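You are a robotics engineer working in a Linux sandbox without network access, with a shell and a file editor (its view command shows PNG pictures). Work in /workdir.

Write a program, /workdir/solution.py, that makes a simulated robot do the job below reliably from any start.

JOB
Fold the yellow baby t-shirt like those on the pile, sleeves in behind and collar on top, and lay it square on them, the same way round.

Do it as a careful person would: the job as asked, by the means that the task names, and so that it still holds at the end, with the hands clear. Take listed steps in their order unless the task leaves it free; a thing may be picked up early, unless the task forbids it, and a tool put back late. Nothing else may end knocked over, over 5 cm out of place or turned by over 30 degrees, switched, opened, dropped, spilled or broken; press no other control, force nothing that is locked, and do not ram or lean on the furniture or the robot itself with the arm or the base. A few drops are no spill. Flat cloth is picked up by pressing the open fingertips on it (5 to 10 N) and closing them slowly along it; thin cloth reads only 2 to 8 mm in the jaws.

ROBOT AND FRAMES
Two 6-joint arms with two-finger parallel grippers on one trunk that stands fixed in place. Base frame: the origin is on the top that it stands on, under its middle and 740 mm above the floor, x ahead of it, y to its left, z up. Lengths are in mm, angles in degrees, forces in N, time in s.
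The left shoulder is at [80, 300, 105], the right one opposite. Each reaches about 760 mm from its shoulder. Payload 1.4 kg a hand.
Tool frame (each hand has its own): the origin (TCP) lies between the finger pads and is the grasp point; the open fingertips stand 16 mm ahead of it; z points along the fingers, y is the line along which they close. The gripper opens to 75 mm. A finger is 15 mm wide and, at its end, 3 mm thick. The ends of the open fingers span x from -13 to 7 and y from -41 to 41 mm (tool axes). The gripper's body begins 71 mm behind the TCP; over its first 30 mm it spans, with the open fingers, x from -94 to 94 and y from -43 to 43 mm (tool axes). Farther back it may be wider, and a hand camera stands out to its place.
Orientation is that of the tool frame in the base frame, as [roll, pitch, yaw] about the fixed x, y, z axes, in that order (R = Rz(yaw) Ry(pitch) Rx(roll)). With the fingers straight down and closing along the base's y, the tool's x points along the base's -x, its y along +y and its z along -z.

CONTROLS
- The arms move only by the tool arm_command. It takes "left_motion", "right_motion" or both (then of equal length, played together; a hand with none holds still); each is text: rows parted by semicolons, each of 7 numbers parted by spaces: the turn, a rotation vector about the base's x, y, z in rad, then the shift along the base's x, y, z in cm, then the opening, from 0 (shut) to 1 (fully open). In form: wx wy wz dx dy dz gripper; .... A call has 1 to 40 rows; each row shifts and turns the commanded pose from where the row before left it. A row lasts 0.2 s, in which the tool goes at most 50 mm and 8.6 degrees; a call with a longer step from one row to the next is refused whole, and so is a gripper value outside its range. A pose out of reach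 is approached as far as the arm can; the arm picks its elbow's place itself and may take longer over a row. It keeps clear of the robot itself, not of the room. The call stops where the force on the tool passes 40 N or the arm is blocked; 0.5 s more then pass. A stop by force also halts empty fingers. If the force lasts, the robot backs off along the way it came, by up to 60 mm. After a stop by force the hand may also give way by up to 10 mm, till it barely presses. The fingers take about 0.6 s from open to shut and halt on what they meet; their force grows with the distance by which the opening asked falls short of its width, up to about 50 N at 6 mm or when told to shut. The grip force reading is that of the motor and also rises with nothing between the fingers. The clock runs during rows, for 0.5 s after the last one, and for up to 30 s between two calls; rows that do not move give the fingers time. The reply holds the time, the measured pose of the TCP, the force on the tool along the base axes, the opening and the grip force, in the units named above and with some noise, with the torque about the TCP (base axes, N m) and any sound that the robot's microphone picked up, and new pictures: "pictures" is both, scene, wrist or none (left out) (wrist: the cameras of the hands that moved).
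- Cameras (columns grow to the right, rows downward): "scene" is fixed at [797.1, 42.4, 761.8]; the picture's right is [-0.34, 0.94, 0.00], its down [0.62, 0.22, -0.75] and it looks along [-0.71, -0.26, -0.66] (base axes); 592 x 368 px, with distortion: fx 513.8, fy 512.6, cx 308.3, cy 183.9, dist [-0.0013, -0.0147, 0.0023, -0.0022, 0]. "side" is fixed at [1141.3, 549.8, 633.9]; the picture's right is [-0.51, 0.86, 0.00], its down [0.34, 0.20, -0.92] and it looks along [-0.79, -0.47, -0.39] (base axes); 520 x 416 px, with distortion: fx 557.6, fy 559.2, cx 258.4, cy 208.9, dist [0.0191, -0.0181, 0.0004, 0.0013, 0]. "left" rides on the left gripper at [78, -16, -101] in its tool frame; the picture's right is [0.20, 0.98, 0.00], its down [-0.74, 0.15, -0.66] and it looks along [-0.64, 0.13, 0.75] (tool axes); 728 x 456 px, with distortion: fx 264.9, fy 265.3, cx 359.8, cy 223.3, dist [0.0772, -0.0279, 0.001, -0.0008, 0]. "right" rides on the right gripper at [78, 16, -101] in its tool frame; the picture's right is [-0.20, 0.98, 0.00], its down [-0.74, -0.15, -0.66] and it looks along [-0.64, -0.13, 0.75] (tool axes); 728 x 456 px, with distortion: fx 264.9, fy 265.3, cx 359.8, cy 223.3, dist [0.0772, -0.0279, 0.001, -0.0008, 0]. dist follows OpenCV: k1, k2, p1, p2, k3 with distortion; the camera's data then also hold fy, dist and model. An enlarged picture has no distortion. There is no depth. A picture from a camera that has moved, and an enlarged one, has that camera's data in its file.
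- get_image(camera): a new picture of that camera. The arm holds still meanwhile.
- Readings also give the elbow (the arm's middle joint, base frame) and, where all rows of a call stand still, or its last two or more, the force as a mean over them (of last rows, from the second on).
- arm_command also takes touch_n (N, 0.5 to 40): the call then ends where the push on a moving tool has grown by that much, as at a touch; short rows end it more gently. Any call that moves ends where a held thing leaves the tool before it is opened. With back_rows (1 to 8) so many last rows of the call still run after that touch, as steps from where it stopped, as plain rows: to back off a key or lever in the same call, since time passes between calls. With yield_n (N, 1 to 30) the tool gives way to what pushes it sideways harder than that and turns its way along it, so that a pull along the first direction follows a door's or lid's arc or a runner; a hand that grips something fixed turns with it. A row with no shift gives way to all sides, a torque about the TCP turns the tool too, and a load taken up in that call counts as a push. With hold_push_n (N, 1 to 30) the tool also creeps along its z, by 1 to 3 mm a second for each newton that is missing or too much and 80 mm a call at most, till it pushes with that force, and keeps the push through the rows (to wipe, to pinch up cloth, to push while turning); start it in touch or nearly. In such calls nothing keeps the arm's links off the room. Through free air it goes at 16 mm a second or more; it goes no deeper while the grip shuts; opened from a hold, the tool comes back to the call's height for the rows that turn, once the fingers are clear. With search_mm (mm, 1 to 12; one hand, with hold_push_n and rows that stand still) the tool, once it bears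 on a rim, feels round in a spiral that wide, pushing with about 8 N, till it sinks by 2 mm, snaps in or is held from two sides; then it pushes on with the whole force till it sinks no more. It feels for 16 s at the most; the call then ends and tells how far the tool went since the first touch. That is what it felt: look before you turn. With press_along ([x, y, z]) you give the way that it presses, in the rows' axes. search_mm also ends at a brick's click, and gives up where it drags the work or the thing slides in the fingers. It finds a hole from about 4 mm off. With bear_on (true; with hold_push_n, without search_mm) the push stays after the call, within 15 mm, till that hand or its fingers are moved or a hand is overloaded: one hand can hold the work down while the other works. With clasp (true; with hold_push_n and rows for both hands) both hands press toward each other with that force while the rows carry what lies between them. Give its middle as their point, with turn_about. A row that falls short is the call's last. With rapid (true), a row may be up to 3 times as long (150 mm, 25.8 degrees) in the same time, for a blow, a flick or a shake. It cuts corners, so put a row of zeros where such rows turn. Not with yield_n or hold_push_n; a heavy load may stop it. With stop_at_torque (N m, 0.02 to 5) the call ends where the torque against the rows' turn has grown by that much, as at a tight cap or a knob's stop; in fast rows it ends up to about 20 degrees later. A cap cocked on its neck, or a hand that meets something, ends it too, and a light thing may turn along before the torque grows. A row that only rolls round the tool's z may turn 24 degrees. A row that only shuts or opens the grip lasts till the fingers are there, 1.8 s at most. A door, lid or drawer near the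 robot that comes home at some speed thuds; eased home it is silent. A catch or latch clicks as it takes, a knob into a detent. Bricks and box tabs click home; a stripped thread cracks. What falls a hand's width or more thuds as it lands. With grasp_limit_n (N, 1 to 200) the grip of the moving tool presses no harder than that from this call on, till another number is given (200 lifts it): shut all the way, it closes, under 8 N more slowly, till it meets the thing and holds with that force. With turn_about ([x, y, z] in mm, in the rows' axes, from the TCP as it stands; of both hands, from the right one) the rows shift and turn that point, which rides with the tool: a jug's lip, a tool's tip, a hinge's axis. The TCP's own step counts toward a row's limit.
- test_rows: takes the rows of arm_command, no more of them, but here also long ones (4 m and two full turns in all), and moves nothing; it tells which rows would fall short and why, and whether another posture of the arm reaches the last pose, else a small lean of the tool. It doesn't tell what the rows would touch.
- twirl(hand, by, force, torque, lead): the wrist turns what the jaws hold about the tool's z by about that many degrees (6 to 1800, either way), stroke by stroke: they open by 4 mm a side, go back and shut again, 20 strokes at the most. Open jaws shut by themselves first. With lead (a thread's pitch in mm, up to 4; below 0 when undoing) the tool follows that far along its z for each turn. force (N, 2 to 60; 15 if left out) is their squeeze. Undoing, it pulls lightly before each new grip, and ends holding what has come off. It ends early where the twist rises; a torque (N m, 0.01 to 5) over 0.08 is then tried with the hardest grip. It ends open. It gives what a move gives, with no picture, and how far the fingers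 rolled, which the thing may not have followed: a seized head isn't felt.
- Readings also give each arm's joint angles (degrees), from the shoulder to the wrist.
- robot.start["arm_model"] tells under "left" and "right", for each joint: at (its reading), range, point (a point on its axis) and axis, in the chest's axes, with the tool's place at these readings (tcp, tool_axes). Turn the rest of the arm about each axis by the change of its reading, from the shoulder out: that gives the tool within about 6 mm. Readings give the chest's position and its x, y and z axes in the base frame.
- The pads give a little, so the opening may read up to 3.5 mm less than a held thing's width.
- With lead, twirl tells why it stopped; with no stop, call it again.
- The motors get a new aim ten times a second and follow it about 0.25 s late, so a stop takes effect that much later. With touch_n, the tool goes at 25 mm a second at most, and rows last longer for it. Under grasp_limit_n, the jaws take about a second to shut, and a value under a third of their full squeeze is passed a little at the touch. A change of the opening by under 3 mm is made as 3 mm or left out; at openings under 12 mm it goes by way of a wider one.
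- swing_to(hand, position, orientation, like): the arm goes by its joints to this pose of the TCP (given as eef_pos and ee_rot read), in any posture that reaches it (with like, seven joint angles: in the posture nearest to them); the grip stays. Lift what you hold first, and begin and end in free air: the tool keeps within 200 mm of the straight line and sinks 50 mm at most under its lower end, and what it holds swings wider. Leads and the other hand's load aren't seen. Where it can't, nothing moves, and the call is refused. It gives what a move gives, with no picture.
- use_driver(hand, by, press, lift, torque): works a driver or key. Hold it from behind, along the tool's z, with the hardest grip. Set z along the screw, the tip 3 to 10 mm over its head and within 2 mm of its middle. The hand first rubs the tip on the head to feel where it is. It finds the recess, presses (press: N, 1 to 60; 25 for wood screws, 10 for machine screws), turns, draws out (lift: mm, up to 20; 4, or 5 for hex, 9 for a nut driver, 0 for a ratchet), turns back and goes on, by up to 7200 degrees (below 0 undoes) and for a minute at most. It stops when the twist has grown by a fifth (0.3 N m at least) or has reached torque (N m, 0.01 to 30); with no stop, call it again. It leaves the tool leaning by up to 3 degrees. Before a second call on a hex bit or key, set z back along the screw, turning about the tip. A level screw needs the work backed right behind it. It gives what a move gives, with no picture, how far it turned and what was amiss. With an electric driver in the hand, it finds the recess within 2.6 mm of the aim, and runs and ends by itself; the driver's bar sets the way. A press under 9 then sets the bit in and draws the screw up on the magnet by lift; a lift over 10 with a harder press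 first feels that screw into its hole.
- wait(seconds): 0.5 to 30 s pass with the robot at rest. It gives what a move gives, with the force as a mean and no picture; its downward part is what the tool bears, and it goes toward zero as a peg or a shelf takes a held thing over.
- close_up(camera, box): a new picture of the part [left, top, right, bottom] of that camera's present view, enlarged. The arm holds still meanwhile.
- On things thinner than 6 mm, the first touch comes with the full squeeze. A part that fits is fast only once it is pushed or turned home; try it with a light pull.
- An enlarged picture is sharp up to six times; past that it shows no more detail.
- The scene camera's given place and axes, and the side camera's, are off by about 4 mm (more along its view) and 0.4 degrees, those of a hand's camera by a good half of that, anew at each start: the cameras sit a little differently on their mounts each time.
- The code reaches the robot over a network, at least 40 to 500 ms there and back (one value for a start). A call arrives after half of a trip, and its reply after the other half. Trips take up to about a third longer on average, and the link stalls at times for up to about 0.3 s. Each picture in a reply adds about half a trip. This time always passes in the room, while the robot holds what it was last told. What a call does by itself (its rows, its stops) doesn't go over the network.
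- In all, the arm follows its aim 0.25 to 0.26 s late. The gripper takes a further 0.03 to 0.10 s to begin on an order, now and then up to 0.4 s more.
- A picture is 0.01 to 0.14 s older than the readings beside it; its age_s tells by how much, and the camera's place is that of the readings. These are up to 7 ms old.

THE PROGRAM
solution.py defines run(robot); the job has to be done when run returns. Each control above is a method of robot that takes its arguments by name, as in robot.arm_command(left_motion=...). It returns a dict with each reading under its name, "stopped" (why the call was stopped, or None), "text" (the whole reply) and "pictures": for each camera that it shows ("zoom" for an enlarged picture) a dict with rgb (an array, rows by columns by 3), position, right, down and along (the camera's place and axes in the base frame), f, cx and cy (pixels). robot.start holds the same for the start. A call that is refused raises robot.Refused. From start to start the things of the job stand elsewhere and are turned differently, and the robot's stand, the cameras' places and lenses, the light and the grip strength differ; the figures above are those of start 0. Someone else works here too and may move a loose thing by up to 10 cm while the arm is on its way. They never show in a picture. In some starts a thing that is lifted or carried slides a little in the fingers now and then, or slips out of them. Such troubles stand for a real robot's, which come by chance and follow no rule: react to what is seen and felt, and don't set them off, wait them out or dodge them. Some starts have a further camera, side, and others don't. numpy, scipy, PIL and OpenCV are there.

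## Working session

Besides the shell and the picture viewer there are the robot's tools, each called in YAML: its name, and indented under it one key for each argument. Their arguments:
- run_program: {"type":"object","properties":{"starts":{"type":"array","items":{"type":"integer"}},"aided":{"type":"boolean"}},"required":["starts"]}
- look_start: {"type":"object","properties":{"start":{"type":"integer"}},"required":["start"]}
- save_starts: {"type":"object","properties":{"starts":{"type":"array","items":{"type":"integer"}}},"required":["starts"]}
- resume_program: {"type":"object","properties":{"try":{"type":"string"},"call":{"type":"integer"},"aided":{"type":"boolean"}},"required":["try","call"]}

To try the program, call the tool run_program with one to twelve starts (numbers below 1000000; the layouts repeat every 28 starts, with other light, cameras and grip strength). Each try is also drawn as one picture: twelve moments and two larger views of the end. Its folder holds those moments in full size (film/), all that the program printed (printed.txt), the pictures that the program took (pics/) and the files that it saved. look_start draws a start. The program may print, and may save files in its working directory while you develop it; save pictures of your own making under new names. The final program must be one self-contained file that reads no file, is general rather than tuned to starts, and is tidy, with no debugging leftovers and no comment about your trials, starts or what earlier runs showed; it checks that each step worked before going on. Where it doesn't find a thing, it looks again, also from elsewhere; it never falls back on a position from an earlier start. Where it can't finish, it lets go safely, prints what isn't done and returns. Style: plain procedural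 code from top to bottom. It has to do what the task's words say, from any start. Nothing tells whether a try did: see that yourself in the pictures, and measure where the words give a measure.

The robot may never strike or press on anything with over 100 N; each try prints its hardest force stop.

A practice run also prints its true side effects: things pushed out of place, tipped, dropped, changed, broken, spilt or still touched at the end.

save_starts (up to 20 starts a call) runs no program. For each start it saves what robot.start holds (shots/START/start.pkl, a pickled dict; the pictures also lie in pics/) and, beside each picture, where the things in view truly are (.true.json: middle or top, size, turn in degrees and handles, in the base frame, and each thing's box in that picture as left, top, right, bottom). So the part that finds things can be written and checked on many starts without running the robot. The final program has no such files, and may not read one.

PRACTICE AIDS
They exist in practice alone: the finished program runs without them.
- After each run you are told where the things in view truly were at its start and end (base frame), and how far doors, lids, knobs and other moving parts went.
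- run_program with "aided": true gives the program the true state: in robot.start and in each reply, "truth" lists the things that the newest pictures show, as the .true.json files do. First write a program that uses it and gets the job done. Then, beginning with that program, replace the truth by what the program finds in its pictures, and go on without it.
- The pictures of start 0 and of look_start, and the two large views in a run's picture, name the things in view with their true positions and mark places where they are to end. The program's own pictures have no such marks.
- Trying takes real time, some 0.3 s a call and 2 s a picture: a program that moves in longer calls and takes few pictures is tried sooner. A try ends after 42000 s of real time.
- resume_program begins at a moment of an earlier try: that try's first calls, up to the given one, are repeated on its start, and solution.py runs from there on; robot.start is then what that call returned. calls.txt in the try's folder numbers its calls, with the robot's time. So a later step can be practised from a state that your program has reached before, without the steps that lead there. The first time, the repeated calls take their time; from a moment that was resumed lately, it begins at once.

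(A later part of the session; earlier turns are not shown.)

```bash
cd /workdir; cat src/kin.py src/mot.py src/vis.py
```

```text
"""Folds the yellow baby t-shirt and lays it on the pile."""
import itertools

import cv2
import numpy as np
from scipy import ndimage
from scipy.interpolate import CubicHermiteSpline
from scipy.linalg import block_diag
from scipy.optimize import least_squares, minimize
from scipy.spatial.transform import Rotation

HANDS = ("left", "right")
SIDE = {"left": 1.0, "right": -1.0}
OTHER = {"left": "right", "right": "left"}
UP = np.array([0.0, 0.0, 1.0])
CORNER = np.array([-60.0, -740.0])  # cell (0, 0) of the table's map; a cell is 1 mm, rows run along x
CELLS = (700, 1200)
state = {}


class Failed(Exception):
    """The job cannot be finished."""


# ---------------------------------------------------------------- geometry

def rot(axis, degrees):
    angle = np.radians(degrees)
    i = "xyz".index(axis)
    j, k = (i + 1) % 3, (i + 2) % 3
    matrix = np.zeros(np.shape(angle) + (3, 3))
    matrix[..., i, i] = 1.0
    matrix[..., j, j] = matrix[..., k, k] = np.cos(angle)
    matrix[..., k, j], matrix[..., j, k] = np.sin(angle), -np.sin(angle)
    return matrix


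def length(v):
    return np.linalg.norm(v, axis=-1)


def unit(v):
    return np.asarray(v, float) / np.maximum(length(v), 1e-9)[..., None]


def heading(v):
    return np.degrees(np.arctan2(np.asarray(v)[..., 1], np.asarray(v)[..., 0]))


def toward(degrees):
    return np.stack([np.cos(np.radians(degrees)), np.sin(np.radians(degrees))], -1)


def wrap(degrees):
    return (degrees + 180.0) % 360.0 - 180.0


def at(xy, z):
    return np.array([xy[0], xy[1], z], float)


def turn_between(a, b):
    return Rotation.from_matrix(b @ a.T).as_rotvec()


def frame_at(origin, degrees):
    """A level frame: its origin, and its two axes as rows."""
    return np.asarray(origin, float), toward(np.array([degrees, degrees + 90.0]))


def out_of(frame, points):
    return frame[0] + np.asarray(points, float) @ frame[1]


def into(frame, points):
    return (np.asarray(points, float) - frame[0]) @ frame[1].T


# ---------------------------------------------------------------- the arms

UPPER_ARM, FOREARM, WRIST, HAND = 264.0, 252.2, 73.3, np.array([42.5, 0.0, 167.2])
JOINT_LOW = np.array([-145.0, -85.0, 8.0, -72.0, -85.0, -115.0])
JOINT_HIGH = np.array([145.0, 115.0, 158.0, 99.5, 85.0, 115.0])
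FINGERTIPS = np.array([-3.0, 0.0, 16.0])  # the middle between them, in the tool's frame
HAND_BALLS = np.array([(-14, 0, -11, 14), (-52, 38, -70, 12), (-52, -38, -70, 12), (-88, 42, -100, 14), (-90, -36, -78, 14),
                       (-80, 0, -88, 18), (-4, 34, -62, 12), (-4, -34, -62, 12), (88, -20, -112, 19), (35, -12, -112, 12),
                       (-45, 0, -95, 40), (-45, 0, -150, 37), (-47, 0, -195, 37)], float)
MAST = np.linspace([0.0, 0.0, 20.0], [0.0, 0.0, 740.0], 19), np.r_[68.0, 52.0, np.full(17, 27.0)]
THINGS_HEIGHT = 40.0
FARTHEST = 575.0  # unless the table is seen to end, a wall may stand beyond this
# How an arm and its camera differ from what the readings tell, and the usual sizes of these errors.
JOINT_OFFSETS, FOOT_SHIFT, CAMERA_TURN, CAMERA_SHIFT = slice(0, 6), slice(6, 9), slice(9, 12), slice(12, 15)
USUAL_ERRORS = np.array([0.5, 1.0, 1.0, 4.0, 2.0, 4.0, 15.0, 5.0, 5.0, 0.3, 0.3, 0.3, 3.0, 3.0, 3.0])


def arm_base(hand):
    return np.array([60.0, 300.0 * SIDE[hand], 105.0]) + state["errors"][hand][FOOT_SHIFT]


def bearing(hand, point):
    return heading(np.asarray(point)[..., :2] - arm_base(hand)[:2])


def tool_axes(yaw, tilt=(0.0, 0.0)):
    """Fingers down and turned by yaw, then tilted toward the level vector tilt by its length in degrees."""
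    way = heading(tilt)
    return rot("z", way) @ rot("y", -length(tilt)) @ rot("z", yaw - way) @ np.diag([-1.0, 1.0, -1.0])


def joints_for(hand, p, axes):
    """Joint angles (between the links) of poses, and their margins to the limits in degrees."""
    c = p - axes @ HAND - arm_base(hand)
    azimuth = heading(c)
    local = rot("z", -azimuth) @ axes
    sideways = np.degrees(np.arcsin(np.clip(local[..., 1, 2], -1, 1)))
    pitch = np.degrees(np.arctan2(local[..., 0, 2], local[..., 2, 2])) % 360.0
    roll = heading((rot("x", sideways) @ rot("y", -pitch) @ local)[..., 0])
    r = length(c[..., :2]) - 20.0 - WRIST * np.sin(np.radians(pitch))
    z = c[..., 2] - WRIST * np.cos(np.radians(pitch))
    span = np.hypot(r, z)
    bend = np.arccos(np.clip((span ** 2 - UPPER_ARM ** 2 - FOREARM ** 2) / (2 * UPPER_ARM * FOREARM), -1, 1))
    shoulder = np.degrees(np.arctan2(r, z) - np.arctan2(FOREARM * np.sin(bend), UPPER_ARM + FOREARM * np.cos(bend)))
    bend = np.degrees(bend)
    q = np.stack([azimuth, shoulder, bend, pitch - shoulder - bend, sideways, roll], -1)
    read = q - state["errors"][hand][JOINT_OFFSETS]
    spare = (UPPER_ARM + FOREARM - span[..., None]) / 2.0 - 4.0
    return q, np.concatenate([np.minimum(read - JOINT_LOW, JOINT_HIGH - read), spare], -1)


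def arm_points(hand, q):
    """Shoulder, elbow, wrist, hand's root and TCP, and the tool's axes, at these joint angles."""
    plane, pitches = rot("z", q[..., 0]), np.cumsum(q[..., 1:4], -1)
    points = [arm_base(hand) + plane[..., 0] * 20.0]
    for i, link in enumerate((UPPER_ARM, FOREARM, WRIST)):
        points.append(points[-1] + link * (plane @ rot("y", pitches[..., i]))[..., 2])
    axes = plane @ rot("y", pitches[..., 2]) @ rot("x", -q[..., 4]) @ rot("z", q[..., 5])
    return np.stack(points + [points[-1] + axes @ HAND], -2), axes


def arm_balls(hand, q):
    """Centres and radii of balls that cover an arm: 9 up to the elbow, 8 from there to the wrist, then the hand's."""
    points, axes = arm_points(hand, q)
    shoulder, elbow, wrist, root, tcp = np.moveaxis(points, -2, 0)
    plane = rot("z", q[..., 0])
    foot = np.broadcast_to(arm_base(hand) - 90.0 * UP, shoulder.shape)
    bracket = wrist - 240.0 * (plane @ rot("y", q[..., 1:3].sum(-1) + 13.0))[..., 2]
    motor = root - 72.0 * (plane @ rot("y", q[..., 1:4].sum(-1)))[..., 0]
    links = [np.linspace(a, b, count, axis=-2) for a, b, count in (
        (foot, (foot + shoulder) / 2, 2), (shoulder, elbow, 7), (bracket, wrist, 7), (motor, motor, 1))]
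    own = tcp[..., None, :] + (HAND_BALLS[:, :3] * [1.0, SIDE[hand], 1.0]) @ np.swapaxes(axes, -1, -2)
    radii = np.r_[45.0, 48.0, 60.0, np.full(5, 44.0), 58.0, 56.0, np.full(5, 42.0), 52.0, 46.0, HAND_BALLS[:, 3]]
    return np.concatenate(links + [own], -2), radii


def gaps(a, b):
    """How far each ball of a is from the nearest one of b."""
    squares = (a[0] ** 2).sum(-1)[..., None] + (b[0] ** 2).sum(-1)[..., None, :] - 2.0 * a[0] @ np.swapaxes(b[0], -1, -2)
    return (np.sqrt(np.abs(squares)) - b[1]).min(-1) - a[1]


def clear_of_things(points):
    """How far these points are from the pile and the basket."""
    level = ndimage.map_coordinates(state["clear"], np.moveaxis(points[..., :2] - CORNER, -1, 0), order=1, mode="nearest")
    return np.hypot(level, np.maximum(points[..., 2] - THINGS_HEIGHT, 0.0))


def room_for(hand, p, axes):
    """How freely the arm holds these poses (its joints' margins, its gaps to itself and to the room), and its balls."""
    q, margins = joints_for(hand, p, axes)
    centres, radii = arm_balls(hand, q)
    own = gaps((centres[..., 17:, :], radii[17:]), (centres[..., :7, :], radii[:7])).min(-1)
    mast = gaps((centres[..., 8:, :], radii[8:]), MAST).min(-1)
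    body = centres[..., 18:, :]
    table = (np.min([body[..., 2], state["farthest"] - body[..., 0], clear_of_things(body)], 0) - radii[18:]).min(-1)
    return np.concatenate([margins, np.stack([own - 10.0, mast, table], -1) / 2.0 - 5.0], -1), (centres, radii)


def tcp_for(tips, axes, opening=0.0):
    """The TCP that puts the fingertips' middle over these points, and the lowest tip at their height."""
    p = tips - axes @ FINGERTIPS
    p[..., 2] += 10.0 * np.abs(axes[..., 2, 0]) + (opening / 2.0 + 2.0) * np.abs(axes[..., 2, 1])
    return p


# ---------------------------------------------------------------- moving

PARKED = {"left": np.array([25.0, -20.0, 75.0, 85.0, 0.0, -40.0]),
          "right": np.array([-25.0, -20.0, 75.0, 85.0, 0.0, 40.0])}
JAW = 75.0
APART = 14.0  # the least gap between the two arms


def offset(hand, p, axes, sign):
    """The pose to which the joints' offsets (sign 1) or their reverse (sign -1) take this one."""
    q = joints_for(hand, p, axes)[0]
    points, turns = arm_points(hand, np.array([q, q + sign * state["errors"][hand][JOINT_OFFSETS]]))
    return p + points[1, -1] - points[0, -1], turns[1] @ turns[0].T @ axes


def as_read(hand, p, axes):
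    p, axes = offset(hand, p, axes, -1)
    return p - state["errors"][hand][FOOT_SHIFT], axes


def reading(hand, reply=None):
    reply = reply or state["last"]
    return (np.array(reply[hand + "_eef_pos"], float),
            Rotation.from_euler("xyz", reply[hand + "_ee_rot"], degrees=True).as_matrix())


def pose(hand, reply=None):
    p, axes = reading(hand, reply)
    return offset(hand, p + state["errors"][hand][FOOT_SHIFT], axes, 1)


def lag(hand):
    """From where the hand has come to rest to where it is commanded."""
    return state["aim"][hand][0] - reading(hand)[0]


def joints(hand):
    return joints_for(hand, *pose(hand))[0]


def width(hand):
    return state["last"][hand + "_width"]


def begin(robot):
    state.clear()
    state.update(robot=robot, last=robot.start, farthest=FARTHEST, clear=np.full(CELLS, 999.0), grey={}, held=[], least=np.inf, grabs=0)
    state["errors"] = {hand: 0.0 * USUAL_ERRORS for hand in HANDS}
    state["aim"] = {hand: reading(hand) for hand in HANDS}
    state["opening"] = {hand: JAW if width(hand) > 20 else 0.0 for hand in HANDS}


def send(rows, **options):
    """Plays each hand's rows of (turn, shift, opening); tells whether all of them ran."""
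    text = {hand + "_motion": "; ".join(" ".join("%.4f" % v for v in [*turn, *(shift / 10.0), opening / JAW])
                                        for turn, shift, opening in steps) for hand, steps in rows.items()}
    reply = state["last"] = state["robot"].arm_command(**text, **options)
    whole = not reply["stopped"] and "out of reach" not in reply["text"]
    for hand, steps in rows.items():
        p, axes = state["aim"][hand]
        for turn, shift, opening in steps:
            p, axes = p + shift, Rotation.from_rotvec(turn).as_matrix() @ axes
        if "hold_push_n" in options:
            p = at(p, reading(hand)[0][2] - 5.0)
        state["aim"][hand] = (p, axes) if whole else reading(hand)
        state["opening"][hand] = opening if whole or width(hand) > 12.0 else 0.0
    log(rows, options, reply)
    return whole


def move(paths, speed=48.0, rest=0, pictures="none", **options):
    """Takes each hand through its (position, axes, opening); both reach their n-th one together."""
    turn_step = 0.0029 * max(speed, 50.0)
    now = dict(state["aim"])
    rows = {hand: [] for hand in paths}
    for goals in zip(*paths.values()):
        legs = {}
        for hand, (p, axes, opening) in zip(paths, goals):
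            p, axes = as_read(hand, p, axes)
            legs[hand] = turn_between(now[hand][1], axes), p - now[hand][0], opening
            now[hand] = p, axes
        count = max(max(length(turn) / turn_step, length(shift) / speed) for turn, shift, _ in legs.values())
        count = max(1, int(np.ceil(count)))
        for hand, (turn, shift, opening) in legs.items():
            rows[hand] += [(turn / count, shift / count, opening)] * count
    for steps in rows.values():
        steps += [(np.zeros(3), np.zeros(3), steps[-1][2])] * rest
    total = len(next(iter(rows.values())))
    if speed > 50.0:
        options["rapid"] = True
    return all(send({hand: steps[first:first + 40] for hand, steps in rows.items()},
                    pictures=pictures if first + 40 >= total else "none", **options) for first in range(0, total, 40))


def sweep(stations):
    """The joint angles of both arms in small steps through these stations."""
    steps = {hand: [] for hand in HANDS}
    for start, end in zip(stations, stations[1:]):
        longest = 0.0
        for hand in HANDS:
            points, axes = arm_points(hand, np.linspace(start[hand], end[hand], 9))
            turns = Rotation.from_matrix(axes[1:] @ np.swapaxes(axes[:-1], 1, 2)).magnitude()
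            longest = max(longest, 8 * length(np.diff(points[:, -1], axis=0)).max() / 85.0, 8 * turns.max() / 0.24)
        for hand in HANDS:
            steps[hand] += list(np.linspace(start[hand], end[hand], int(longest) + 2)[1:])
    return {hand: np.array(q) for hand, q in steps.items()}


def swing_path(goals):
    """A way for both arms to these joint angles (a hand with none stays) that keeps them clear of each other."""
    start = {hand: joints(hand) for hand in HANDS}
    end = {**start, **goals}
    detours = [[], *([{**start, hand: end[hand]}] for hand in HANDS), *([{**start, hand: PARKED[hand]},
               {**end, hand: PARKED[hand]}] for hand in HANDS), [PARKED]]
    found = []
    for detour in detours:
        steps = sweep([start, *detour, end])
        apart = gaps(*(arm_balls(hand, steps[hand]) for hand in HANDS)).min(-1)
        found.append((min(apart.min() - min(apart[-1], APART + 6.0), 0.0), -len(apart), steps))
    steps = max(found, key=lambda way: way[:2])[2]
    return {hand: [(points[-1], axes) for points, axes in zip(*arm_points(hand, steps[hand]))] for hand in HANDS}


def swing(goals, opening=0.0, **options):
    """Moves the arms through free air to these joint angles, and sets the opening at the end."""
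    for attempt in range(4):
        paths = {hand: [(*step, opening if i >= len(path) - 3 else state["opening"][hand]) for i, step in enumerate(path)]
                 for hand, path in swing_path(goals).items()}
        if move(paths, speed=100.0, **options):
            return
        for hand in HANDS:
            points, axes = arm_points(hand, joints(hand) + [7.0 * SIDE[hand], -1.5 * attempt, -2.0, 0.0, 0.0, 0.0])
            move({hand: [(points[-1], axes, JAW / 2)]})
    raise Failed("the arms do not get to where they are sent")

# ---------------------------------------------------------------- cameras

def camera_from(picture, hand=None, reply=None):
    """A picture with its camera's data; a hand's camera is put where the calibrated arm holds it."""
    left, _, right = np.linalg.svd(np.array([picture["right"], picture["down"], picture["along"]], float))
    f = float(picture["f"])
    camera = dict(rgb=picture["rgb"], position=np.array(picture["position"], float), axes=left @ right, hand=hand,
                  lens=np.array([[f, 0, picture["cx"]], [0, picture.get("fy", f), picture["cy"]], [0, 0, 1.0]]),
                  dist=np.array(picture.get("dist", np.zeros(5)), float))
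    if hand:
        p, axes = reading(hand, reply)
        true_p, true_axes = pose(hand, reply)
        errors = state["errors"][hand]
        turn = true_axes @ Rotation.from_rotvec(errors[CAMERA_TURN], degrees=True).as_matrix() @ axes.T
        camera.update(position=true_p + true_axes @ (axes.T @ (camera["position"] - p) + errors[CAMERA_SHIFT]),
                      axes=camera["axes"] @ turn.T, tool=(true_p, true_axes), opening=(reply or state["last"])[hand + "_width"])
    return camera


def look(name):
    return camera_from(state["robot"].get_image(camera=name)["pictures"][name], name if name in HANDS else None)


def project(camera, points):
    local = (np.asarray(points, float) - camera["position"]) @ camera["axes"].T
    depth = np.maximum(local[..., 2], 1e-3)
    x, y = local[..., 0] / depth, local[..., 1] / depth
    k1, k2, p1, p2 = camera["dist"][:4]
    r2 = x * x + y * y
    scale = 1 + k1 * r2 + k2 * r2 * r2
    lens = camera["lens"]
    u = lens[0, 0] * (x * scale + 2 * p1 * x * y + p2 * (r2 + 2 * x * x)) + lens[0, 2]
    v = lens[1, 1] * (y * scale + p1 * (r2 + 2 * y * y) + 2 * p2 * x * y) + lens[1, 2]
    return np.where(((depth > 1) & (r2 < 3.0))[..., None], np.stack([u, v], -1), -1e4)


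def rays(camera, pixels):
    flat = cv2.undistortPointsIter(np.asarray(pixels, float).reshape(-1, 1, 2), camera["lens"], camera["dist"],
                                   None, None, (cv2.TERM_CRITERIA_COUNT, 30, 0)).reshape(-1, 2)
    ways = np.c_[flat, np.ones(len(flat))] @ camera["axes"]
    return ways / np.linalg.norm(ways, axis=1, keepdims=True)


def own_hand_mask(camera):
    """The pixels in which a hand's camera sees its own gripper."""
    mask = np.zeros(camera["rgb"].shape[:2], np.uint8)
    if camera["hand"]:
        p, axes = camera["tool"]
        half = camera["opening"] / 2.0
        parts = [[(x, y, -62.0) for x in (-90.0, 4.0) for y in (-56.0 - half / 3, 56.0 + half / 3)]
                 + [(x, y, -90.0) for x in (-20.0, 2.0) for y in (-50.0, 50.0)]]
        for side in (-1.0, 1.0):
            parts.append([(x, side * (half + y), z) for x, y, z in
                          ((9, -1, 18), (9, 4, 18), (-14, -1, 18), (-14, 4, 18), (10, -1, -55), (10, 32, -55),
                           (-60, -1, -70), (-60, 32, -70), (10, 9, -8))])
        for part in parts:
            pixels = project(camera, p + np.array(part) @ axes.T)
            cv2.fillConvexPoly(mask, cv2.convexHull(pixels[pixels[:, 0] > -5e3].astype(np.int32)), 1)
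    return mask > 0


def cameras_in(reply):
    return [camera_from(picture, name if name in HANDS else None, reply) for name, picture in reply["pictures"].items()]


def views_from(goals, opening=0.0):
    """The hands' pictures at these joint angles. At rest in free air the readings also refine the commanded poses."""
    swing(goals, opening, rest=2, pictures="wrist")
    for hand, (p, axes) in state["aim"].items():
        state["aim"][hand] = p - lag(hand) / 2, Rotation.from_rotvec(turn_between(axes, reading(hand)[1]) / 2).as_matrix() @ axes
    return cameras_in(state["last"])


def disc(radius):
    return cv2.getStructuringElement(cv2.MORPH_ELLIPSE, (2 * radius + 1, 2 * radius + 1))


# ---------------------------------------------------------------- calibration on the holes in the arms' base plates

HOLES = np.array([[(60.0 + x, middle + y, 2.0) for x in (-20, 20) for y in (-20, 20)] for middle in (-370, -230, 230, 370)])
PLATE_VIEWS = np.array([(20, -14, 105, 84, -31, -63), (10, 13, 78, 91, -41, -76), (11, -20, 115, 83, 34, 73),
                        (-35, 2, 96, 87, -40, 19), (-41, -9, 89, 81, -4, 25), (-60, -30, 102, 61, -23, 35),
                        (-69, -33, 117, 44, 4, 43), (-55, -12, 108, 84, 38, 75), (-70, -24, 97, 90, 2, 95),
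                        (-65, -19, 39, 92, 7, 65)], float)


def holes_in(camera, square):
    """The pixels of a square of four bright holes, or None."""
    corner = square.mean(0) - [85.0, 85.0, 0.0]
    pixels = project(camera, corner + np.stack(np.indices((171, 171, 1)), -1)[:, :, 0]).astype(np.float32)
    light = np.log(camera["rgb"].mean(2, dtype=np.float32) + 5.0)
    light = cv2.GaussianBlur(cv2.remap(light, pixels, None, cv2.INTER_LINEAR, borderValue=9.0), (0, 0), 1.2)
    contrast = light - cv2.dilate(light, disc(7) - np.pad(disc(6), 1))
    dots = []
    for i, j in np.argwhere(((contrast > 0.06) & (light == cv2.dilate(light, disc(4))))[4:-4, 4:-4]):
        dot = np.maximum(light[i:i + 9, j:j + 9] - (light - 0.6 * contrast)[i + 4, j + 4], 0.0)
        dots.append(corner + at(np.add(ndimage.center_of_mass(dot), (i, j)), 0.0))
    dots = np.array(dots)
    for dot in dots:
        found = dots[length((square - square[0] + dot)[:, None] - dots).argmin(1)]
        if length(found - found.mean(0) - square + square.mean(0)).max() < 5.0:
            return project(camera, found)
    return None


def calibrate():
    """Finds each arm's errors; tells whether they explain the pictures."""
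    replies = []
    for q in PLATE_VIEWS:
        views_from({hand: q * [SIDE[hand], 1, 1, 1, SIDE[hand], SIDE[hand]] for hand in HANDS})
        replies.append(state["last"])

    def misses(shares, hand, seen):
        state["errors"][hand] = shares * USUAL_ERRORS
        return np.concatenate([(project(camera_from(reply["pictures"][hand], hand, reply), square) - pixels).ravel() / 0.7
                               for reply, square, pixels in seen] + [shares])

    good = True
    for hand in HANDS:
        for tolerance in (4.0, 1.5):
            seen = [(reply, square, holes_in(camera_from(reply["pictures"][hand], hand, reply), square))
                    for reply in replies for square in HOLES]
            seen = [sight for sight in seen if sight[2] is not None]
            fit = least_squares(misses, state["errors"][hand] / USUAL_ERRORS, args=(hand, seen), loss="soft_l1", f_scale=tolerance)
            left = misses(fit.x, hand, seen)
        say("calibrated", hand, len(seen), np.median(np.abs(left)), np.abs(left).max(), state["errors"][hand].round(2).tolist())
        good &= len(seen) >= 4 and np.median(np.abs(left)) < 1.5
    return good
```

```bash
cd /workdir; cat src/top.py src/fit.py src/act.py
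```

```text
# ---------------------------------------------------------------- the table seen from above

def cell(xy):
    return tuple(np.clip(np.round(np.asarray(xy)[..., :2] - CORNER).astype(int), 0, np.array(CELLS) - 1).T)


def points_of(mask):
    return np.argwhere(mask) + CORNER


def grown(mask, radius):
    change = cv2.dilate if radius > 0 else cv2.erode
    return change(mask.astype(np.uint8), disc(abs(radius))) > 0


def distance_to(mask):
    return cv2.distanceTransform((~mask).astype(np.uint8), cv2.DIST_L2, 5).clip(0.0, 999.0).astype(float)


def largest(mask):
    labels, count = ndimage.label(mask)
    return labels == 1 + np.argmax(np.bincount(labels.ravel())[1:]) if count else mask


def robot_mask(camera):
    """The pixels in which the arms or the mast may hide the table."""
    mask = own_hand_mask(camera).astype(np.uint8)
    groups = [(np.linspace([0, 0, 20], [0, 0, 800], 40), np.r_[48, 45, 42, 35, np.full(36, 26.0)])]
    for hand in HANDS:
        centres, radii = arm_balls(hand, joints(hand))
        count = 15 if hand == camera["hand"] else None
        groups.append((centres[:count], np.clip(radii[:count], 26.0, 44.0)))
    around = np.array([toward(a) for a in range(0, 360, 30)])
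    for centres, radii in groups:
        for centre, radius in zip(centres, radii):
            way = unit(centre - camera["position"])
            across = unit(np.cross(way, [0.3, 0.5, 0.8]))
            rim = project(camera, centre + radius * around @ np.array([across, np.cross(way, across)]))
            if (rim[:, 0] > -5e3).all():
                cv2.fillConvexPoly(mask, rim.astype(np.int32), 1)
    return mask > 0


def top_view(camera, height=6.0):
    """The picture drawn onto a level plane, its colours as multiples of the table's grey, and what is seen of it."""
    if "hidden" not in camera:
        camera["hidden"] = robot_mask(camera)
    grid = np.stack([*np.meshgrid(CORNER[0] + np.arange(0, CELLS[0], 4) + 1.5, CORNER[1] + np.arange(0, CELLS[1], 4) + 1.5,
                                  indexing="ij"), np.full((CELLS[0] // 4, CELLS[1] // 4), height)], -1)
    pixels = project(camera, grid).astype(np.float32)
    pixels = np.nan_to_num(cv2.resize(np.where(pixels < -5e3, np.nan, pixels), CELLS[::-1]), nan=-1e4)
    rgb = cv2.remap(camera["rgb"], pixels, None, cv2.INTER_LINEAR).astype(np.float32) + 1.0
    clear = np.pad(~camera["hidden"][3:-3, 3:-3], 3).astype(np.uint8)
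    seen = cv2.remap(clear, pixels, None, cv2.INTER_NEAREST) > 0
    if "grey" not in camera:
        (x0, y0), (x1, y1) = cell([100, -600]), cell([400, 350])
        sample = rgb[x0:x1:4, y0:y1:4][seen[x0:x1:4, y0:y1:4]]
        known = state["grey"].get(camera["hand"], np.full(3, 128.0))
        warmth = np.log(sample[:, 1] / sample[:, 2] * known[2] / known[1])
        if camera["hand"] not in state["grey"] and len(sample):
            warmth -= np.percentile(warmth, 15)
        table = sample[np.abs(warmth) < 0.07]
        camera["grey"] = np.median(table, axis=0) if len(table) > 500 else known
    return rgb / camera["grey"], seen


def is_yellow(rgb):
    return (rgb[..., 1] > 1.52 * rgb[..., 2]) & (rgb[..., 0] > 1.05 * rgb[..., 1]) & (rgb[..., 0] > 0.12)


def cloth_in(camera, height):
    """The shirt's cells in a camera's top view, with its print, and the cells that the camera sees."""
    rgb, seen = top_view(camera, height)
    yellow = is_yellow(rgb) & seen
    between = distance_to(distance_to(yellow) > 30.0) > 30.0
    return ndimage.binary_fill_holes(grown(grown(yellow | (between & (rgb[..., 0] > 1.3)), 3), -3)) & seen, seen


def has_moved(mask, cameras, height):
    """Whether the cameras see the shirt clearly beside the place that mask gives."""
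    views = [cloth_in(camera, height) for camera in cameras]
    votes = sum(2.0 * cloth - seen for cloth, seen in views)[::3, ::3].astype(np.float32)
    misfit = votes.clip(0.0).sum() - cv2.matchTemplate(np.pad(votes, 40), mask[::3, ::3].astype(np.float32), cv2.TM_CCORR)
    say("  gone", 3 * (np.array(np.unravel_index(misfit.argmin(), misfit.shape)) - 40), int(misfit.min()), int(misfit[39:42, 39:42].min()))
    return misfit.min() < 0.6 * misfit[39:42, 39:42].min() - 60.0


def shirt_mask(cameras, height=8.0):
    """Where the shirt is in all cameras that see the place; the first two give its outline."""
    some, every = np.zeros(CELLS, bool), np.ones(CELLS, bool)
    for i, camera in enumerate(cameras):
        cloth, seen = cloth_in(camera, height)
        some |= cloth
        every &= (cloth if i < 2 else grown(cloth, 4)) | ~seen
    return ndimage.binary_fill_holes(largest(grown(grown(some & every, -2), 2)))


# ---------------------------------------------------------------- shapes

# The flat t-shirt as (u, v): u runs from the hem to the collar, v from the middle to the side.
SHIRT_LENGTH, HALF_WIDTH = 325.0, 122.0
SIDES = (1.0, -1.0)
PILE_HEIGHT = 40.0


def box(frame, u, v):
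    """The cells between these limits of a frame's two coordinates."""
    corners = out_of(frame, [(u[0], v[0]), (u[1], v[0]), (u[1], v[1]), (u[0], v[1])]) - CORNER
    return cv2.fillConvexPoly(np.zeros(CELLS, np.uint8), np.round(8 * corners[:, ::-1]).astype(np.int32), 1, shift=3) > 0


def extent(mask, frame, axis, place):
    """The least and the greatest coordinate of the mask along one axis of the frame, at this place on the other."""
    points = into(frame, points_of(mask))
    off = np.abs(points[:, 1 - axis] - place)
    return np.percentile(points[off < off.min() + 5.0, axis], [0.3, 99.7])


def edge_at(mask, frame, u, side):
    return (side * extent(mask, frame, 1, u)).max()


def corners_of(mask):
    """The outline's corners on the table, counter-clockwise: (point, direction into the cloth, angle)."""
    rim = max(cv2.findContours(mask.astype(np.uint8), cv2.RETR_EXTERNAL, cv2.CHAIN_APPROX_NONE)[0], key=len)
    rim = ndimage.gaussian_filter1d(rim[:, 0, ::-1] + CORNER, 2.0, axis=0, mode="wrap")
    before, after = unit(np.roll(rim, 40, 0) - rim), unit(np.roll(rim, -40, 0) - rim)
    angles = (heading(before) - heading(after)) % 360.0
    sharpest = (angles == ndimage.minimum_filter1d(angles, 61, mode="wrap")) & (angles < 150.0)
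    return [(rim[i], unit(before[i] + after[i]), angles[i]) for i in np.flatnonzero(sharpest & (rim[:, 0] < state["edge"] + 8.0))]


def hem_in(mask, held):
    """The frame in the middle of an end that is as wide, straight and square as the hem, or None.

    An end between the places where the hands have let go needs to fit less well.
    """
    found = []
    for (a, _, one), (b, _, other) in itertools.permutations(corners_of(mask), 2):
        if abs(length(a - b) / 2 - HALF_WIDTH + 8.0) < 18.0 and max(abs(one - 93.0), abs(other - 93.0)) < 35.0:
            frame = frame_at((a + b) / 2, heading(b - a) + 90.0)
            bends = [extent(mask, frame, 0, v)[0] for v in (-75.0, -25.0, 25.0, 75.0)]
            sides = [edge_at(mask, frame, u, side) - HALF_WIDTH + 4.0 for u in (35.0, 75.0) for side in SIDES]
            slope, start = np.polyfit((-75.0, -25.0, 25.0, 75.0), bends, 1)
            known = len(held) == 2 and length(np.mean(held, 0) - frame[0]) < 50.0
            found.append((max(np.abs(bends).max(), 0.7 * np.abs(sides).max()) - 8.0 * known,
                          frame_at(out_of(frame, (start, 0.0)), heading(frame[1][0]) - np.degrees(slope))))
    misfit, frame = min(found, key=lambda hem: hem[0], default=(np.inf, None))
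    return frame if misfit < 20.0 and mask.sum() > 42000 else None


def shows_print(cameras, mask):
    rgb, seen = top_view(cameras[0])
    return (grown(mask, -3) & seen & ~is_yellow(rgb) & (rgb[..., 1] > 0.9)).sum() > 900


def table_edge(camera):
    """How far ahead the table's grey top ends."""
    rgb, seen = top_view(camera, 0.0)
    (x0, y0), (_, y1) = cell([350.0, -300.0]), cell([350.0, 40.0])
    grey = np.abs(np.log(rgb[..., 0] / rgb[..., 2])) < 0.18
    bare = seen & ~is_yellow(rgb)
    other = (bare & ~grey)[x0:, y0:y1].sum(1) > (bare & grey)[x0:, y0:y1].sum(1) + 10
    return min(350.0 + np.argmax(np.r_[other, True]), FARTHEST)


def basket_cells(camera):
    """The cells within a bright rim that stands on the table."""
    rgb, seen = top_view(camera, 48.0)
    light = np.log(cv2.GaussianBlur(rgb[..., 0], (0, 0), 2.0))
    rim = (cv2.morphologyEx(light, cv2.MORPH_GRADIENT, disc(4)) > 0.18) & (light > 0.15)
    rim &= grown(seen, -6) & (distance_to(cloth_in(camera, 48.0)[0]) > 10.0)
    rim[cell([state["edge"] - 45.0, 0.0])[0]:] = False
    found = np.zeros(CELLS, bool)
    for outline in cv2.findContours(grown(grown(rim, 8), -8).astype(np.uint8), cv2.RETR_EXTERNAL, cv2.CHAIN_APPROX_SIMPLE)[0]:
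        if cv2.contourArea(cv2.convexHull(outline)) > 6000:
            inside = cv2.fillConvexPoly(np.zeros(CELLS, np.uint8), cv2.convexHull(outline), 1) > 0
            found |= inside & (np.median(rgb[inside, 0] / rgb[inside, 1]) > 1.015)
    return found


def pile_cells(camera):
    """The cells of the pile's pale green top in a camera's view, and those in which it would show."""
    rgb, seen = top_view(camera, PILE_HEIGHT - 12.0)
    red, green, blue = np.moveaxis(cv2.GaussianBlur(rgb, (0, 0), 1.5), -1, 0)
    seen = seen & ~grown(is_yellow(rgb), 5)
    return grown(grown((green > 1.04 * red) & (green > 1.04 * blue) & (green > 0.5) & seen, -3), 3), seen


def fitted_box(votes, size, frame, inertia=0.0):
    """The frame near this one in which a box of that size gathers the most votes; each mm or degree of change costs inertia."""
    def cost(x):
        return inertia * length(x - start) - votes[box(frame_at(x[:2], x[2]), *np.outer(size, (-0.5, 0.5)))].sum()

    start = np.r_[frame[0], heading(frame[1][0])]
    simplex = start + np.vstack([np.zeros(3), np.diag([15.0, 15.0, 5.0])])
    fit = minimize(cost, start, method="Nelder-Mead", options=dict(initial_simplex=simplex, xatol=0.3, fatol=10.0))
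    return frame_at(fit.x[:2], fit.x[2])


def pile_in(camera):
    """The frame in the middle of the pile, pointing to its collar, and its length and width; None unless all of it shows."""
    found, seen = pile_cells(camera)
    found = ndimage.binary_fill_holes(largest(grown(grown(found, 6), -6)))
    if not 15000 < found.sum() < 36000 or (grown(found, 4) & ~seen).sum() > 300:
        return None
    middle, _, turn = cv2.minAreaRect(points_of(found).astype(np.float32))
    light = cv2.GaussianBlur(np.log(top_view(camera, PILE_HEIGHT - 2.0)[0].sum(2)), (0, 0), 2.0)
    grooves = np.maximum(cv2.morphologyEx(light, cv2.MORPH_BLACKHAT, disc(11)) - 0.03, 1e-6) * grown(found, -12)
    collar = heading(ndimage.center_of_mass(grooves) + CORNER - middle)
    frame = frame_at(middle, turn + 90.0 * np.round(wrap(collar - turn) / 90.0))
    size = np.sqrt(12.0) * into(frame, points_of(found)).std(0)
    return fitted_box(2.0 * found - 1.0, size, frame), size


def arc(radius, facing, span):
    """A filter that averages over an arc about its middle."""
    kernel = np.zeros((121, 121), np.float32)
    np.add.at(kernel, tuple(np.round(60 + radius * toward(facing + np.linspace(-span, span, 200))).astype(int).T), 1 / 200)
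    return kernel


def collar_in(cameras, mask, height, facings):
    """The frame in the middle of a front neckline within the mask, pointing away from the chest, and how clear it is."""
    (x0, y0), (x1, y1) = cell(points_of(mask).min(0) - 20.0), cell(points_of(mask).max(0) + 20.0)
    found = []
    for camera in cameras:
        rgb, seen = top_view(camera, height)
        light = cv2.GaussianBlur(np.log(rgb[x0:x1, y0:y1, :2].sum(2)), (0, 0), 1.0)
        lines = np.clip(cv2.morphologyEx(light, cv2.MORPH_BLACKHAT, disc(5)) / 0.12, 0.0, 1.0) * (grown(mask, -2) & seen)[x0:x1, y0:y1]
        thick = cv2.GaussianBlur(cv2.dilate(lines, disc(1)), (0, 0), 1.0)
        for facing in facings:
            seam = arc(50.5, facing + 180.0, 80.0) + 0.4 * arc(38.5, facing + 180.0, 80.0) - arc(60.0, facing + 180.0, 80.0)
            score = cv2.filter2D(thick, -1, seam, borderType=cv2.BORDER_CONSTANT)
            found.append((frame_at(CORNER + (x0, y0) + np.unravel_index(score.argmax(), score.shape), facing), score.max()))
    return max(found, key=lambda collar: collar[1])


# ---------------------------------------------------------------- planning a pinch and a carry

SCOOP = 0.2  # this tilt for each mm of cloth sets the outer finger on the table while the inner one is on the cloth
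MOST_GRABS = 26
PINCH = 2  # the number of the stop at which the fingers close
# Releases, as steps of (back against the hand's tilt, up, share of that tilt, opening).
BRUSH_OFF = (0.0, 0.0, 1.0, 24.0), (8.0, 2.0, 1.0, 40.0), (18.0, 10.0, 0.6, 56.0), (8.0, 70.0, 0.6, 56.0)
SLIP_OFF = (0.0, 0.0, 1.0, 24.0), (0.0, 2.0, 1.0, 30.0), (7.0, 10.0, 1.0, 36.0), (35.0, 55.0, 1.0, 36.0)
LIFT_OFF = (0.0, 0.0, 1.0, 16.0), (0.0, 2.0, 1.0, 26.0), (3.0, 10.0, 1.0, 28.0), (15.0, 55.0, 0.7, 32.0)


def stop(xy, z, turn=0.0, tilt=(0.0, 0.0)):
    """A place of the fingertips, with the hand's turn since the pinch and its wished tilt."""
    return [xy[0], xy[1], z, turn, *tilt]


def floor_at(spot):
    return PILE_HEIGHT * (np.abs(into(state["pile"], spot)) < state["pile size"] / 2).all()


def action(spots, inwards, ways, release, opening=44.0, slack=25.0, thick=10.0, edge=True):
    """A job for each spot: pinch there, closing along inward give or take slack, carry along the stops of way, and release.

    With edge the inner finger is set on the spot; without, the fingers close on it from the two sides.
    """
    stops = [np.array([stop(spot, floor_at(spot) + z) for spot in spots]) for z in (thick + 65.0, thick + 14.0, 0.0, 14.0)]
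    marks = [PINCH]
    for goal in np.swapaxes(np.array(ways, float), 0, 1):
        count = max(length((goal - stops[-1])[:, :3]).max() / 110.0, np.abs(goal - stops[-1])[:, 3].max() / 25.0)
        stops += list(np.linspace(stops[-1], goal, int(count) + 2)[1:])
        marks.append(len(stops) - 1)
    openings = np.r_[opening * (np.arange(len(stops)) <= PINCH), [step[3] for step in release]]
    stops += [goal + [stop(-back * unit(tilt), rise, 0.0, (share - 1.0) * tilt) for tilt in goal[:, 4:]] for back, rise, share, _ in release]
    return [dict(number=i, spot=np.asarray(spots[i], float), end=goal[i, :2], inward=unit(inwards[i]), stops=own, marks=marks,
                 opening=opening, openings=openings, slack=slack, thick=thick, edge=edge) for i, own in enumerate(np.swapaxes(stops, 0, 1))]


def yaw_for(hand, job, sense):
    way = bearing(hand, job["spot"])
    return way + wrap(heading(job["inward"]) - 90.0 * (sense + 1 - job["edge"]) - way)


def slant_of(sense, angles):
    yaw, lean, tilt = np.moveaxis(angles, -1, 0)
    return lean[..., None] * toward(yaw) + sense * tilt[..., None] * toward(yaw + 90.0)


def route_for(job, sense, angles):
    """A hand's places and axes for its (yaw, lean, tilt) at each stop."""
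    axes = tool_axes(angles[..., 0], slant_of(sense, angles))
    places = tcp_for(job["stops"][:, :3], axes, job["openings"])
    places[..., :PINCH + 1, :2] -= sense * toward(angles[..., :PINCH + 1, 0] + 90.0) * job["edge"] * job["opening"] / 2.0
    return places, axes


def awkwardness(hand, job, sense, angles):
    stops, (yaw, lean, tilt) = job["stops"], np.moveaxis(angles, -1, 0)
    twist = yaw - stops[:, 3]
    steady = np.r_[0.3, 1.0, 1.5, 0.3, np.full(len(stops) - 5, 0.12)]
    return np.concatenate([0.02 * lean, 0.02 * tilt, 0.05 * lean[..., [PINCH]],
                           0.15 * ((slant_of(sense, angles) * unit(stops[:, 4:])).sum(-1) - length(stops[:, 4:])),
                           0.08 * (yaw[..., [PINCH]] - yaw_for(hand, job, sense)), 0.05 * (twist[..., -8:] - twist[..., [PINCH]]),
                           *(steady * np.diff(angle) for angle in (twist, lean, tilt))], -1)


def planned(jobs, senses):
    """The plan for these jobs of the hands with the least awkward angles that leave the arms room, or None."""
    count = len(next(iter(jobs.values()))["stops"])
    if len(jobs) == 2 and unit((jobs["left"]["stops"] - jobs["right"]["stops"])[:, :2])[:, 1].min() < -0.75:
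        return None
    start, free = np.zeros((2, count, len(jobs), 3))
    for i, (hand, job) in enumerate(jobs.items()):
        ways, yaw = bearing(hand, job["stops"]), yaw_for(hand, job, senses[i])
        if abs(yaw - ways[PINCH]) > 112.0 + job["slack"]:
            return None
        rolls = np.clip(yaw + job["stops"][:, 3] - ways, -100.0, 100.0)
        start[:, i], free[:, i] = np.c_[ways + rolls, 20.0 * toward(-rolls) * [1.0, senses[i]]], (100.0, 80.0, 80.0)
        start[PINCH, i], free[PINCH, i] = (yaw, 0.0, SCOOP * job["thick"] * job["edge"]), (job["slack"], 45.0, 0.1)

    def routes(x):
        return {hand: route_for(jobs[hand], senses[i], x.reshape(*x.shape[:-1], *start.shape)[..., i, :]) for i, hand in enumerate(jobs)}

    def room(x):
        own, balls = zip(*(room_for(hand, *route) for hand, route in routes(x).items()))
        apart = gaps(*balls, *(arm_balls(hand, PARKED[hand]) for hand in HANDS if hand not in jobs))
        return np.concatenate([*own, (apart - APART) / 2.0], -1)

    def cramped(x):
        return 2.0 * np.maximum(0.0, 5.5 - room(x))

    def awkward(x):
        angles = x.reshape(*x.shape[:-1], *start.shape)
        return np.concatenate([awkwardness(hand, jobs[hand], senses[i], angles[..., i, :]) for i, hand in enumerate(jobs)], -1)

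    def slopes(x):
        by_stop = cramped(x + 0.01 * np.tile(np.eye(start[0].size), count)) - cramped(x)
        return np.vstack([block_diag(*np.moveaxis(by_stop, 0, -1)), (awkward(x + 0.01 * np.eye(len(x))) - awkward(x)).T]) / 0.01

    fit = least_squares(lambda x: np.r_[cramped(x).ravel(), awkward(x)], start.ravel(), slopes,
                        ((start - free).ravel(), (start + free).ravel()), ftol=3e-3, max_nfev=40)
    note_why(list(jobs), senses, round(fit.cost), room(fit.x).min(1).round(), room(fit.x).argmin(1))
    for hand, (places, axes) in routes(fit.x).items():
        tips = places[PINCH] + (FINGERTIPS + np.outer(SIDES, [0.0, jobs[hand]["opening"] / 2, 0.0])) @ axes[PINCH].T
        if clear_of_things(tips).min() < 11.0 and not floor_at(jobs[hand]["spot"]):
            return None
    return dict(cost=fit.cost, jobs=jobs, senses=senses, routes=routes(fit.x)) if room(fit.x).min() > 1.5 else None


def first_plan(actions, most=np.inf):
    """The best plan, with either hand in either job, for the first of these actions that has one; else None."""
    for jobs in actions:
        plans = [planned(dict(zip(hands, jobs)), senses) for hands in itertools.permutations(HANDS, len(jobs))
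                 for senses in itertools.product(SIDES, repeat=len(jobs))]
        plans = [plan for plan in plans if plan and plan["cost"] < most]
        if plans:
            return min(plans, key=lambda plan: plan["cost"])
    return None


def replanned(plan, actions):
    """The plan for the first of these actions that the hands can do with the same grips; else None."""
    plans = (planned({hand: jobs[job["number"]] for hand, job in plan["jobs"].items()}, plan["senses"]) for jobs in actions)
    return next(filter(None, plans), None)


# ---------------------------------------------------------------- pinching and carrying

def holds(hand):
    return width(hand) > 1.0 and state["last"][hand + "_grip_force"] > 3.5


def let_go(hands):
    poses = {hand: pose(hand) for hand in hands}
    move({hand: [(p + (rise + 22.0 * abs(axes[2, 1])) * UP, axes, 44.0) for rise in (0.0, 2.0, 30.0)] for hand, (p, axes) in poses.items()})


def pinch(jobs, routes, deeper):
    """Presses the open fingertips on the cloth and closes them along it."""
    def over(hand, shift):
        places, axes = routes[hand]
        return places[PINCH] + shift + at(deeper * jobs[hand]["inward"], 0.0), axes[PINCH], jobs[hand]["opening"]

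    if not (move({hand: [over(hand, (job["thick"] + 14.0) * UP)] for hand, job in jobs.items()})
            and move({hand: [over(hand, at(0.8 * lag(hand), z)) for z in (14.0, 0.0)] for hand in jobs})):
        return
    rows = {}
    for hand, job in jobs.items():
        wide, count = job["opening"], round(job["opening"] / 12.0)
        along = at(routes[hand][1][PINCH, :, 1], 0.0)
        along *= 1.0 if along[:2] @ job["inward"] > 0 else -1.0
        rows[hand] = [(np.zeros(3), 0.5 * along * side, wide) for side in (-1, 1) * 2]
        rows[hand] += [(np.zeros(3), (0.45 * wide / count if job["edge"] and i < count else 1.2 * (-1) ** i) * along,
                        max(0.0, 1.0 - (i + 1) / count) * wide) for i in range(count + 1)]
    if not send(rows, hold_push_n=9.0, press_along=[0, 0, -1]):
        move({hand: [(pose(hand)[0] + rise * UP, pose(hand)[1], 0.0) for rise in (1.0, 2.0, 3.0)] for hand in jobs})


def grab(plan, mask):
    """Goes over the plan's spots and, if the shirt still lies as in mask, pinches them; tells whether all hands hold."""
    jobs, routes = plan["jobs"], plan["routes"]
    keep(plan, mask)
    state["grabs"] += 1
    if state["grabs"] > MOST_GRABS:
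        raise Failed("the shirt has not come out neatly folded, after many tries")
    goals = {hand: joints_for(hand, places[0], axes[0])[0] for hand, (places, axes) in routes.items()}
    cameras = views_from({**PARKED, **goals}, max(job["opening"] for job in jobs.values()))
    height = floor_at(points_of(mask).mean(0)) + 0.6 * max(job["thick"] for job in jobs.values())
    state["moved"] = has_moved(mask, cameras, height) and not state.get("moved")
    if state["moved"]:
        say("MOVED")
        return False
    for deeper in (0.0, 5.0, -3.0):
        pinch(jobs, routes, deeper)
        jobs = {hand: job for hand, job in jobs.items() if not holds(hand)}
        if not jobs:
            return True
        say("MISSED", *jobs)
        let_go(jobs)
    let_go(routes)
    return False


def stops_of(plan, first, last):
    """The numbers of the stops that lead from one stop of the action's way to another; 0 is the pinch."""
    marks = next(iter(plan["jobs"].values()))["marks"]
    return list(range(marks[first] + 1, marks[last] + 1))


def paths_of(plan, numbers):
    return {hand: [(places[i], axes[i], plan["jobs"][hand]["openings"][i]) for i in numbers] for hand, (places, axes) in plan["routes"].items()}


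def carry(plan, first=0, last=-1):
    """Carries the cloth along a part of the way, also if some of it slips out; tells whether all hands still hold it."""
    routes, numbers = plan["routes"], stops_of(plan, first, last)
    for attempt in range(4):
        if not numbers or move(paths_of(plan, numbers)):
            return all(map(holds, routes))
        nearest = np.argmin(sum(length(places[numbers] - pose(hand)[0]) for hand, (places, _) in routes.items()))
        numbers = numbers[nearest + 1:]
    return False


def finish(plan, first=0):
    """Carries the cloth to the end of the way and lets go; tells whether it was held till then."""
    held = carry(plan, first)
    if not move(paths_of(plan, range(-4, 0))):
        let_go(plan["routes"])
    say("  held", held)
    return held
```

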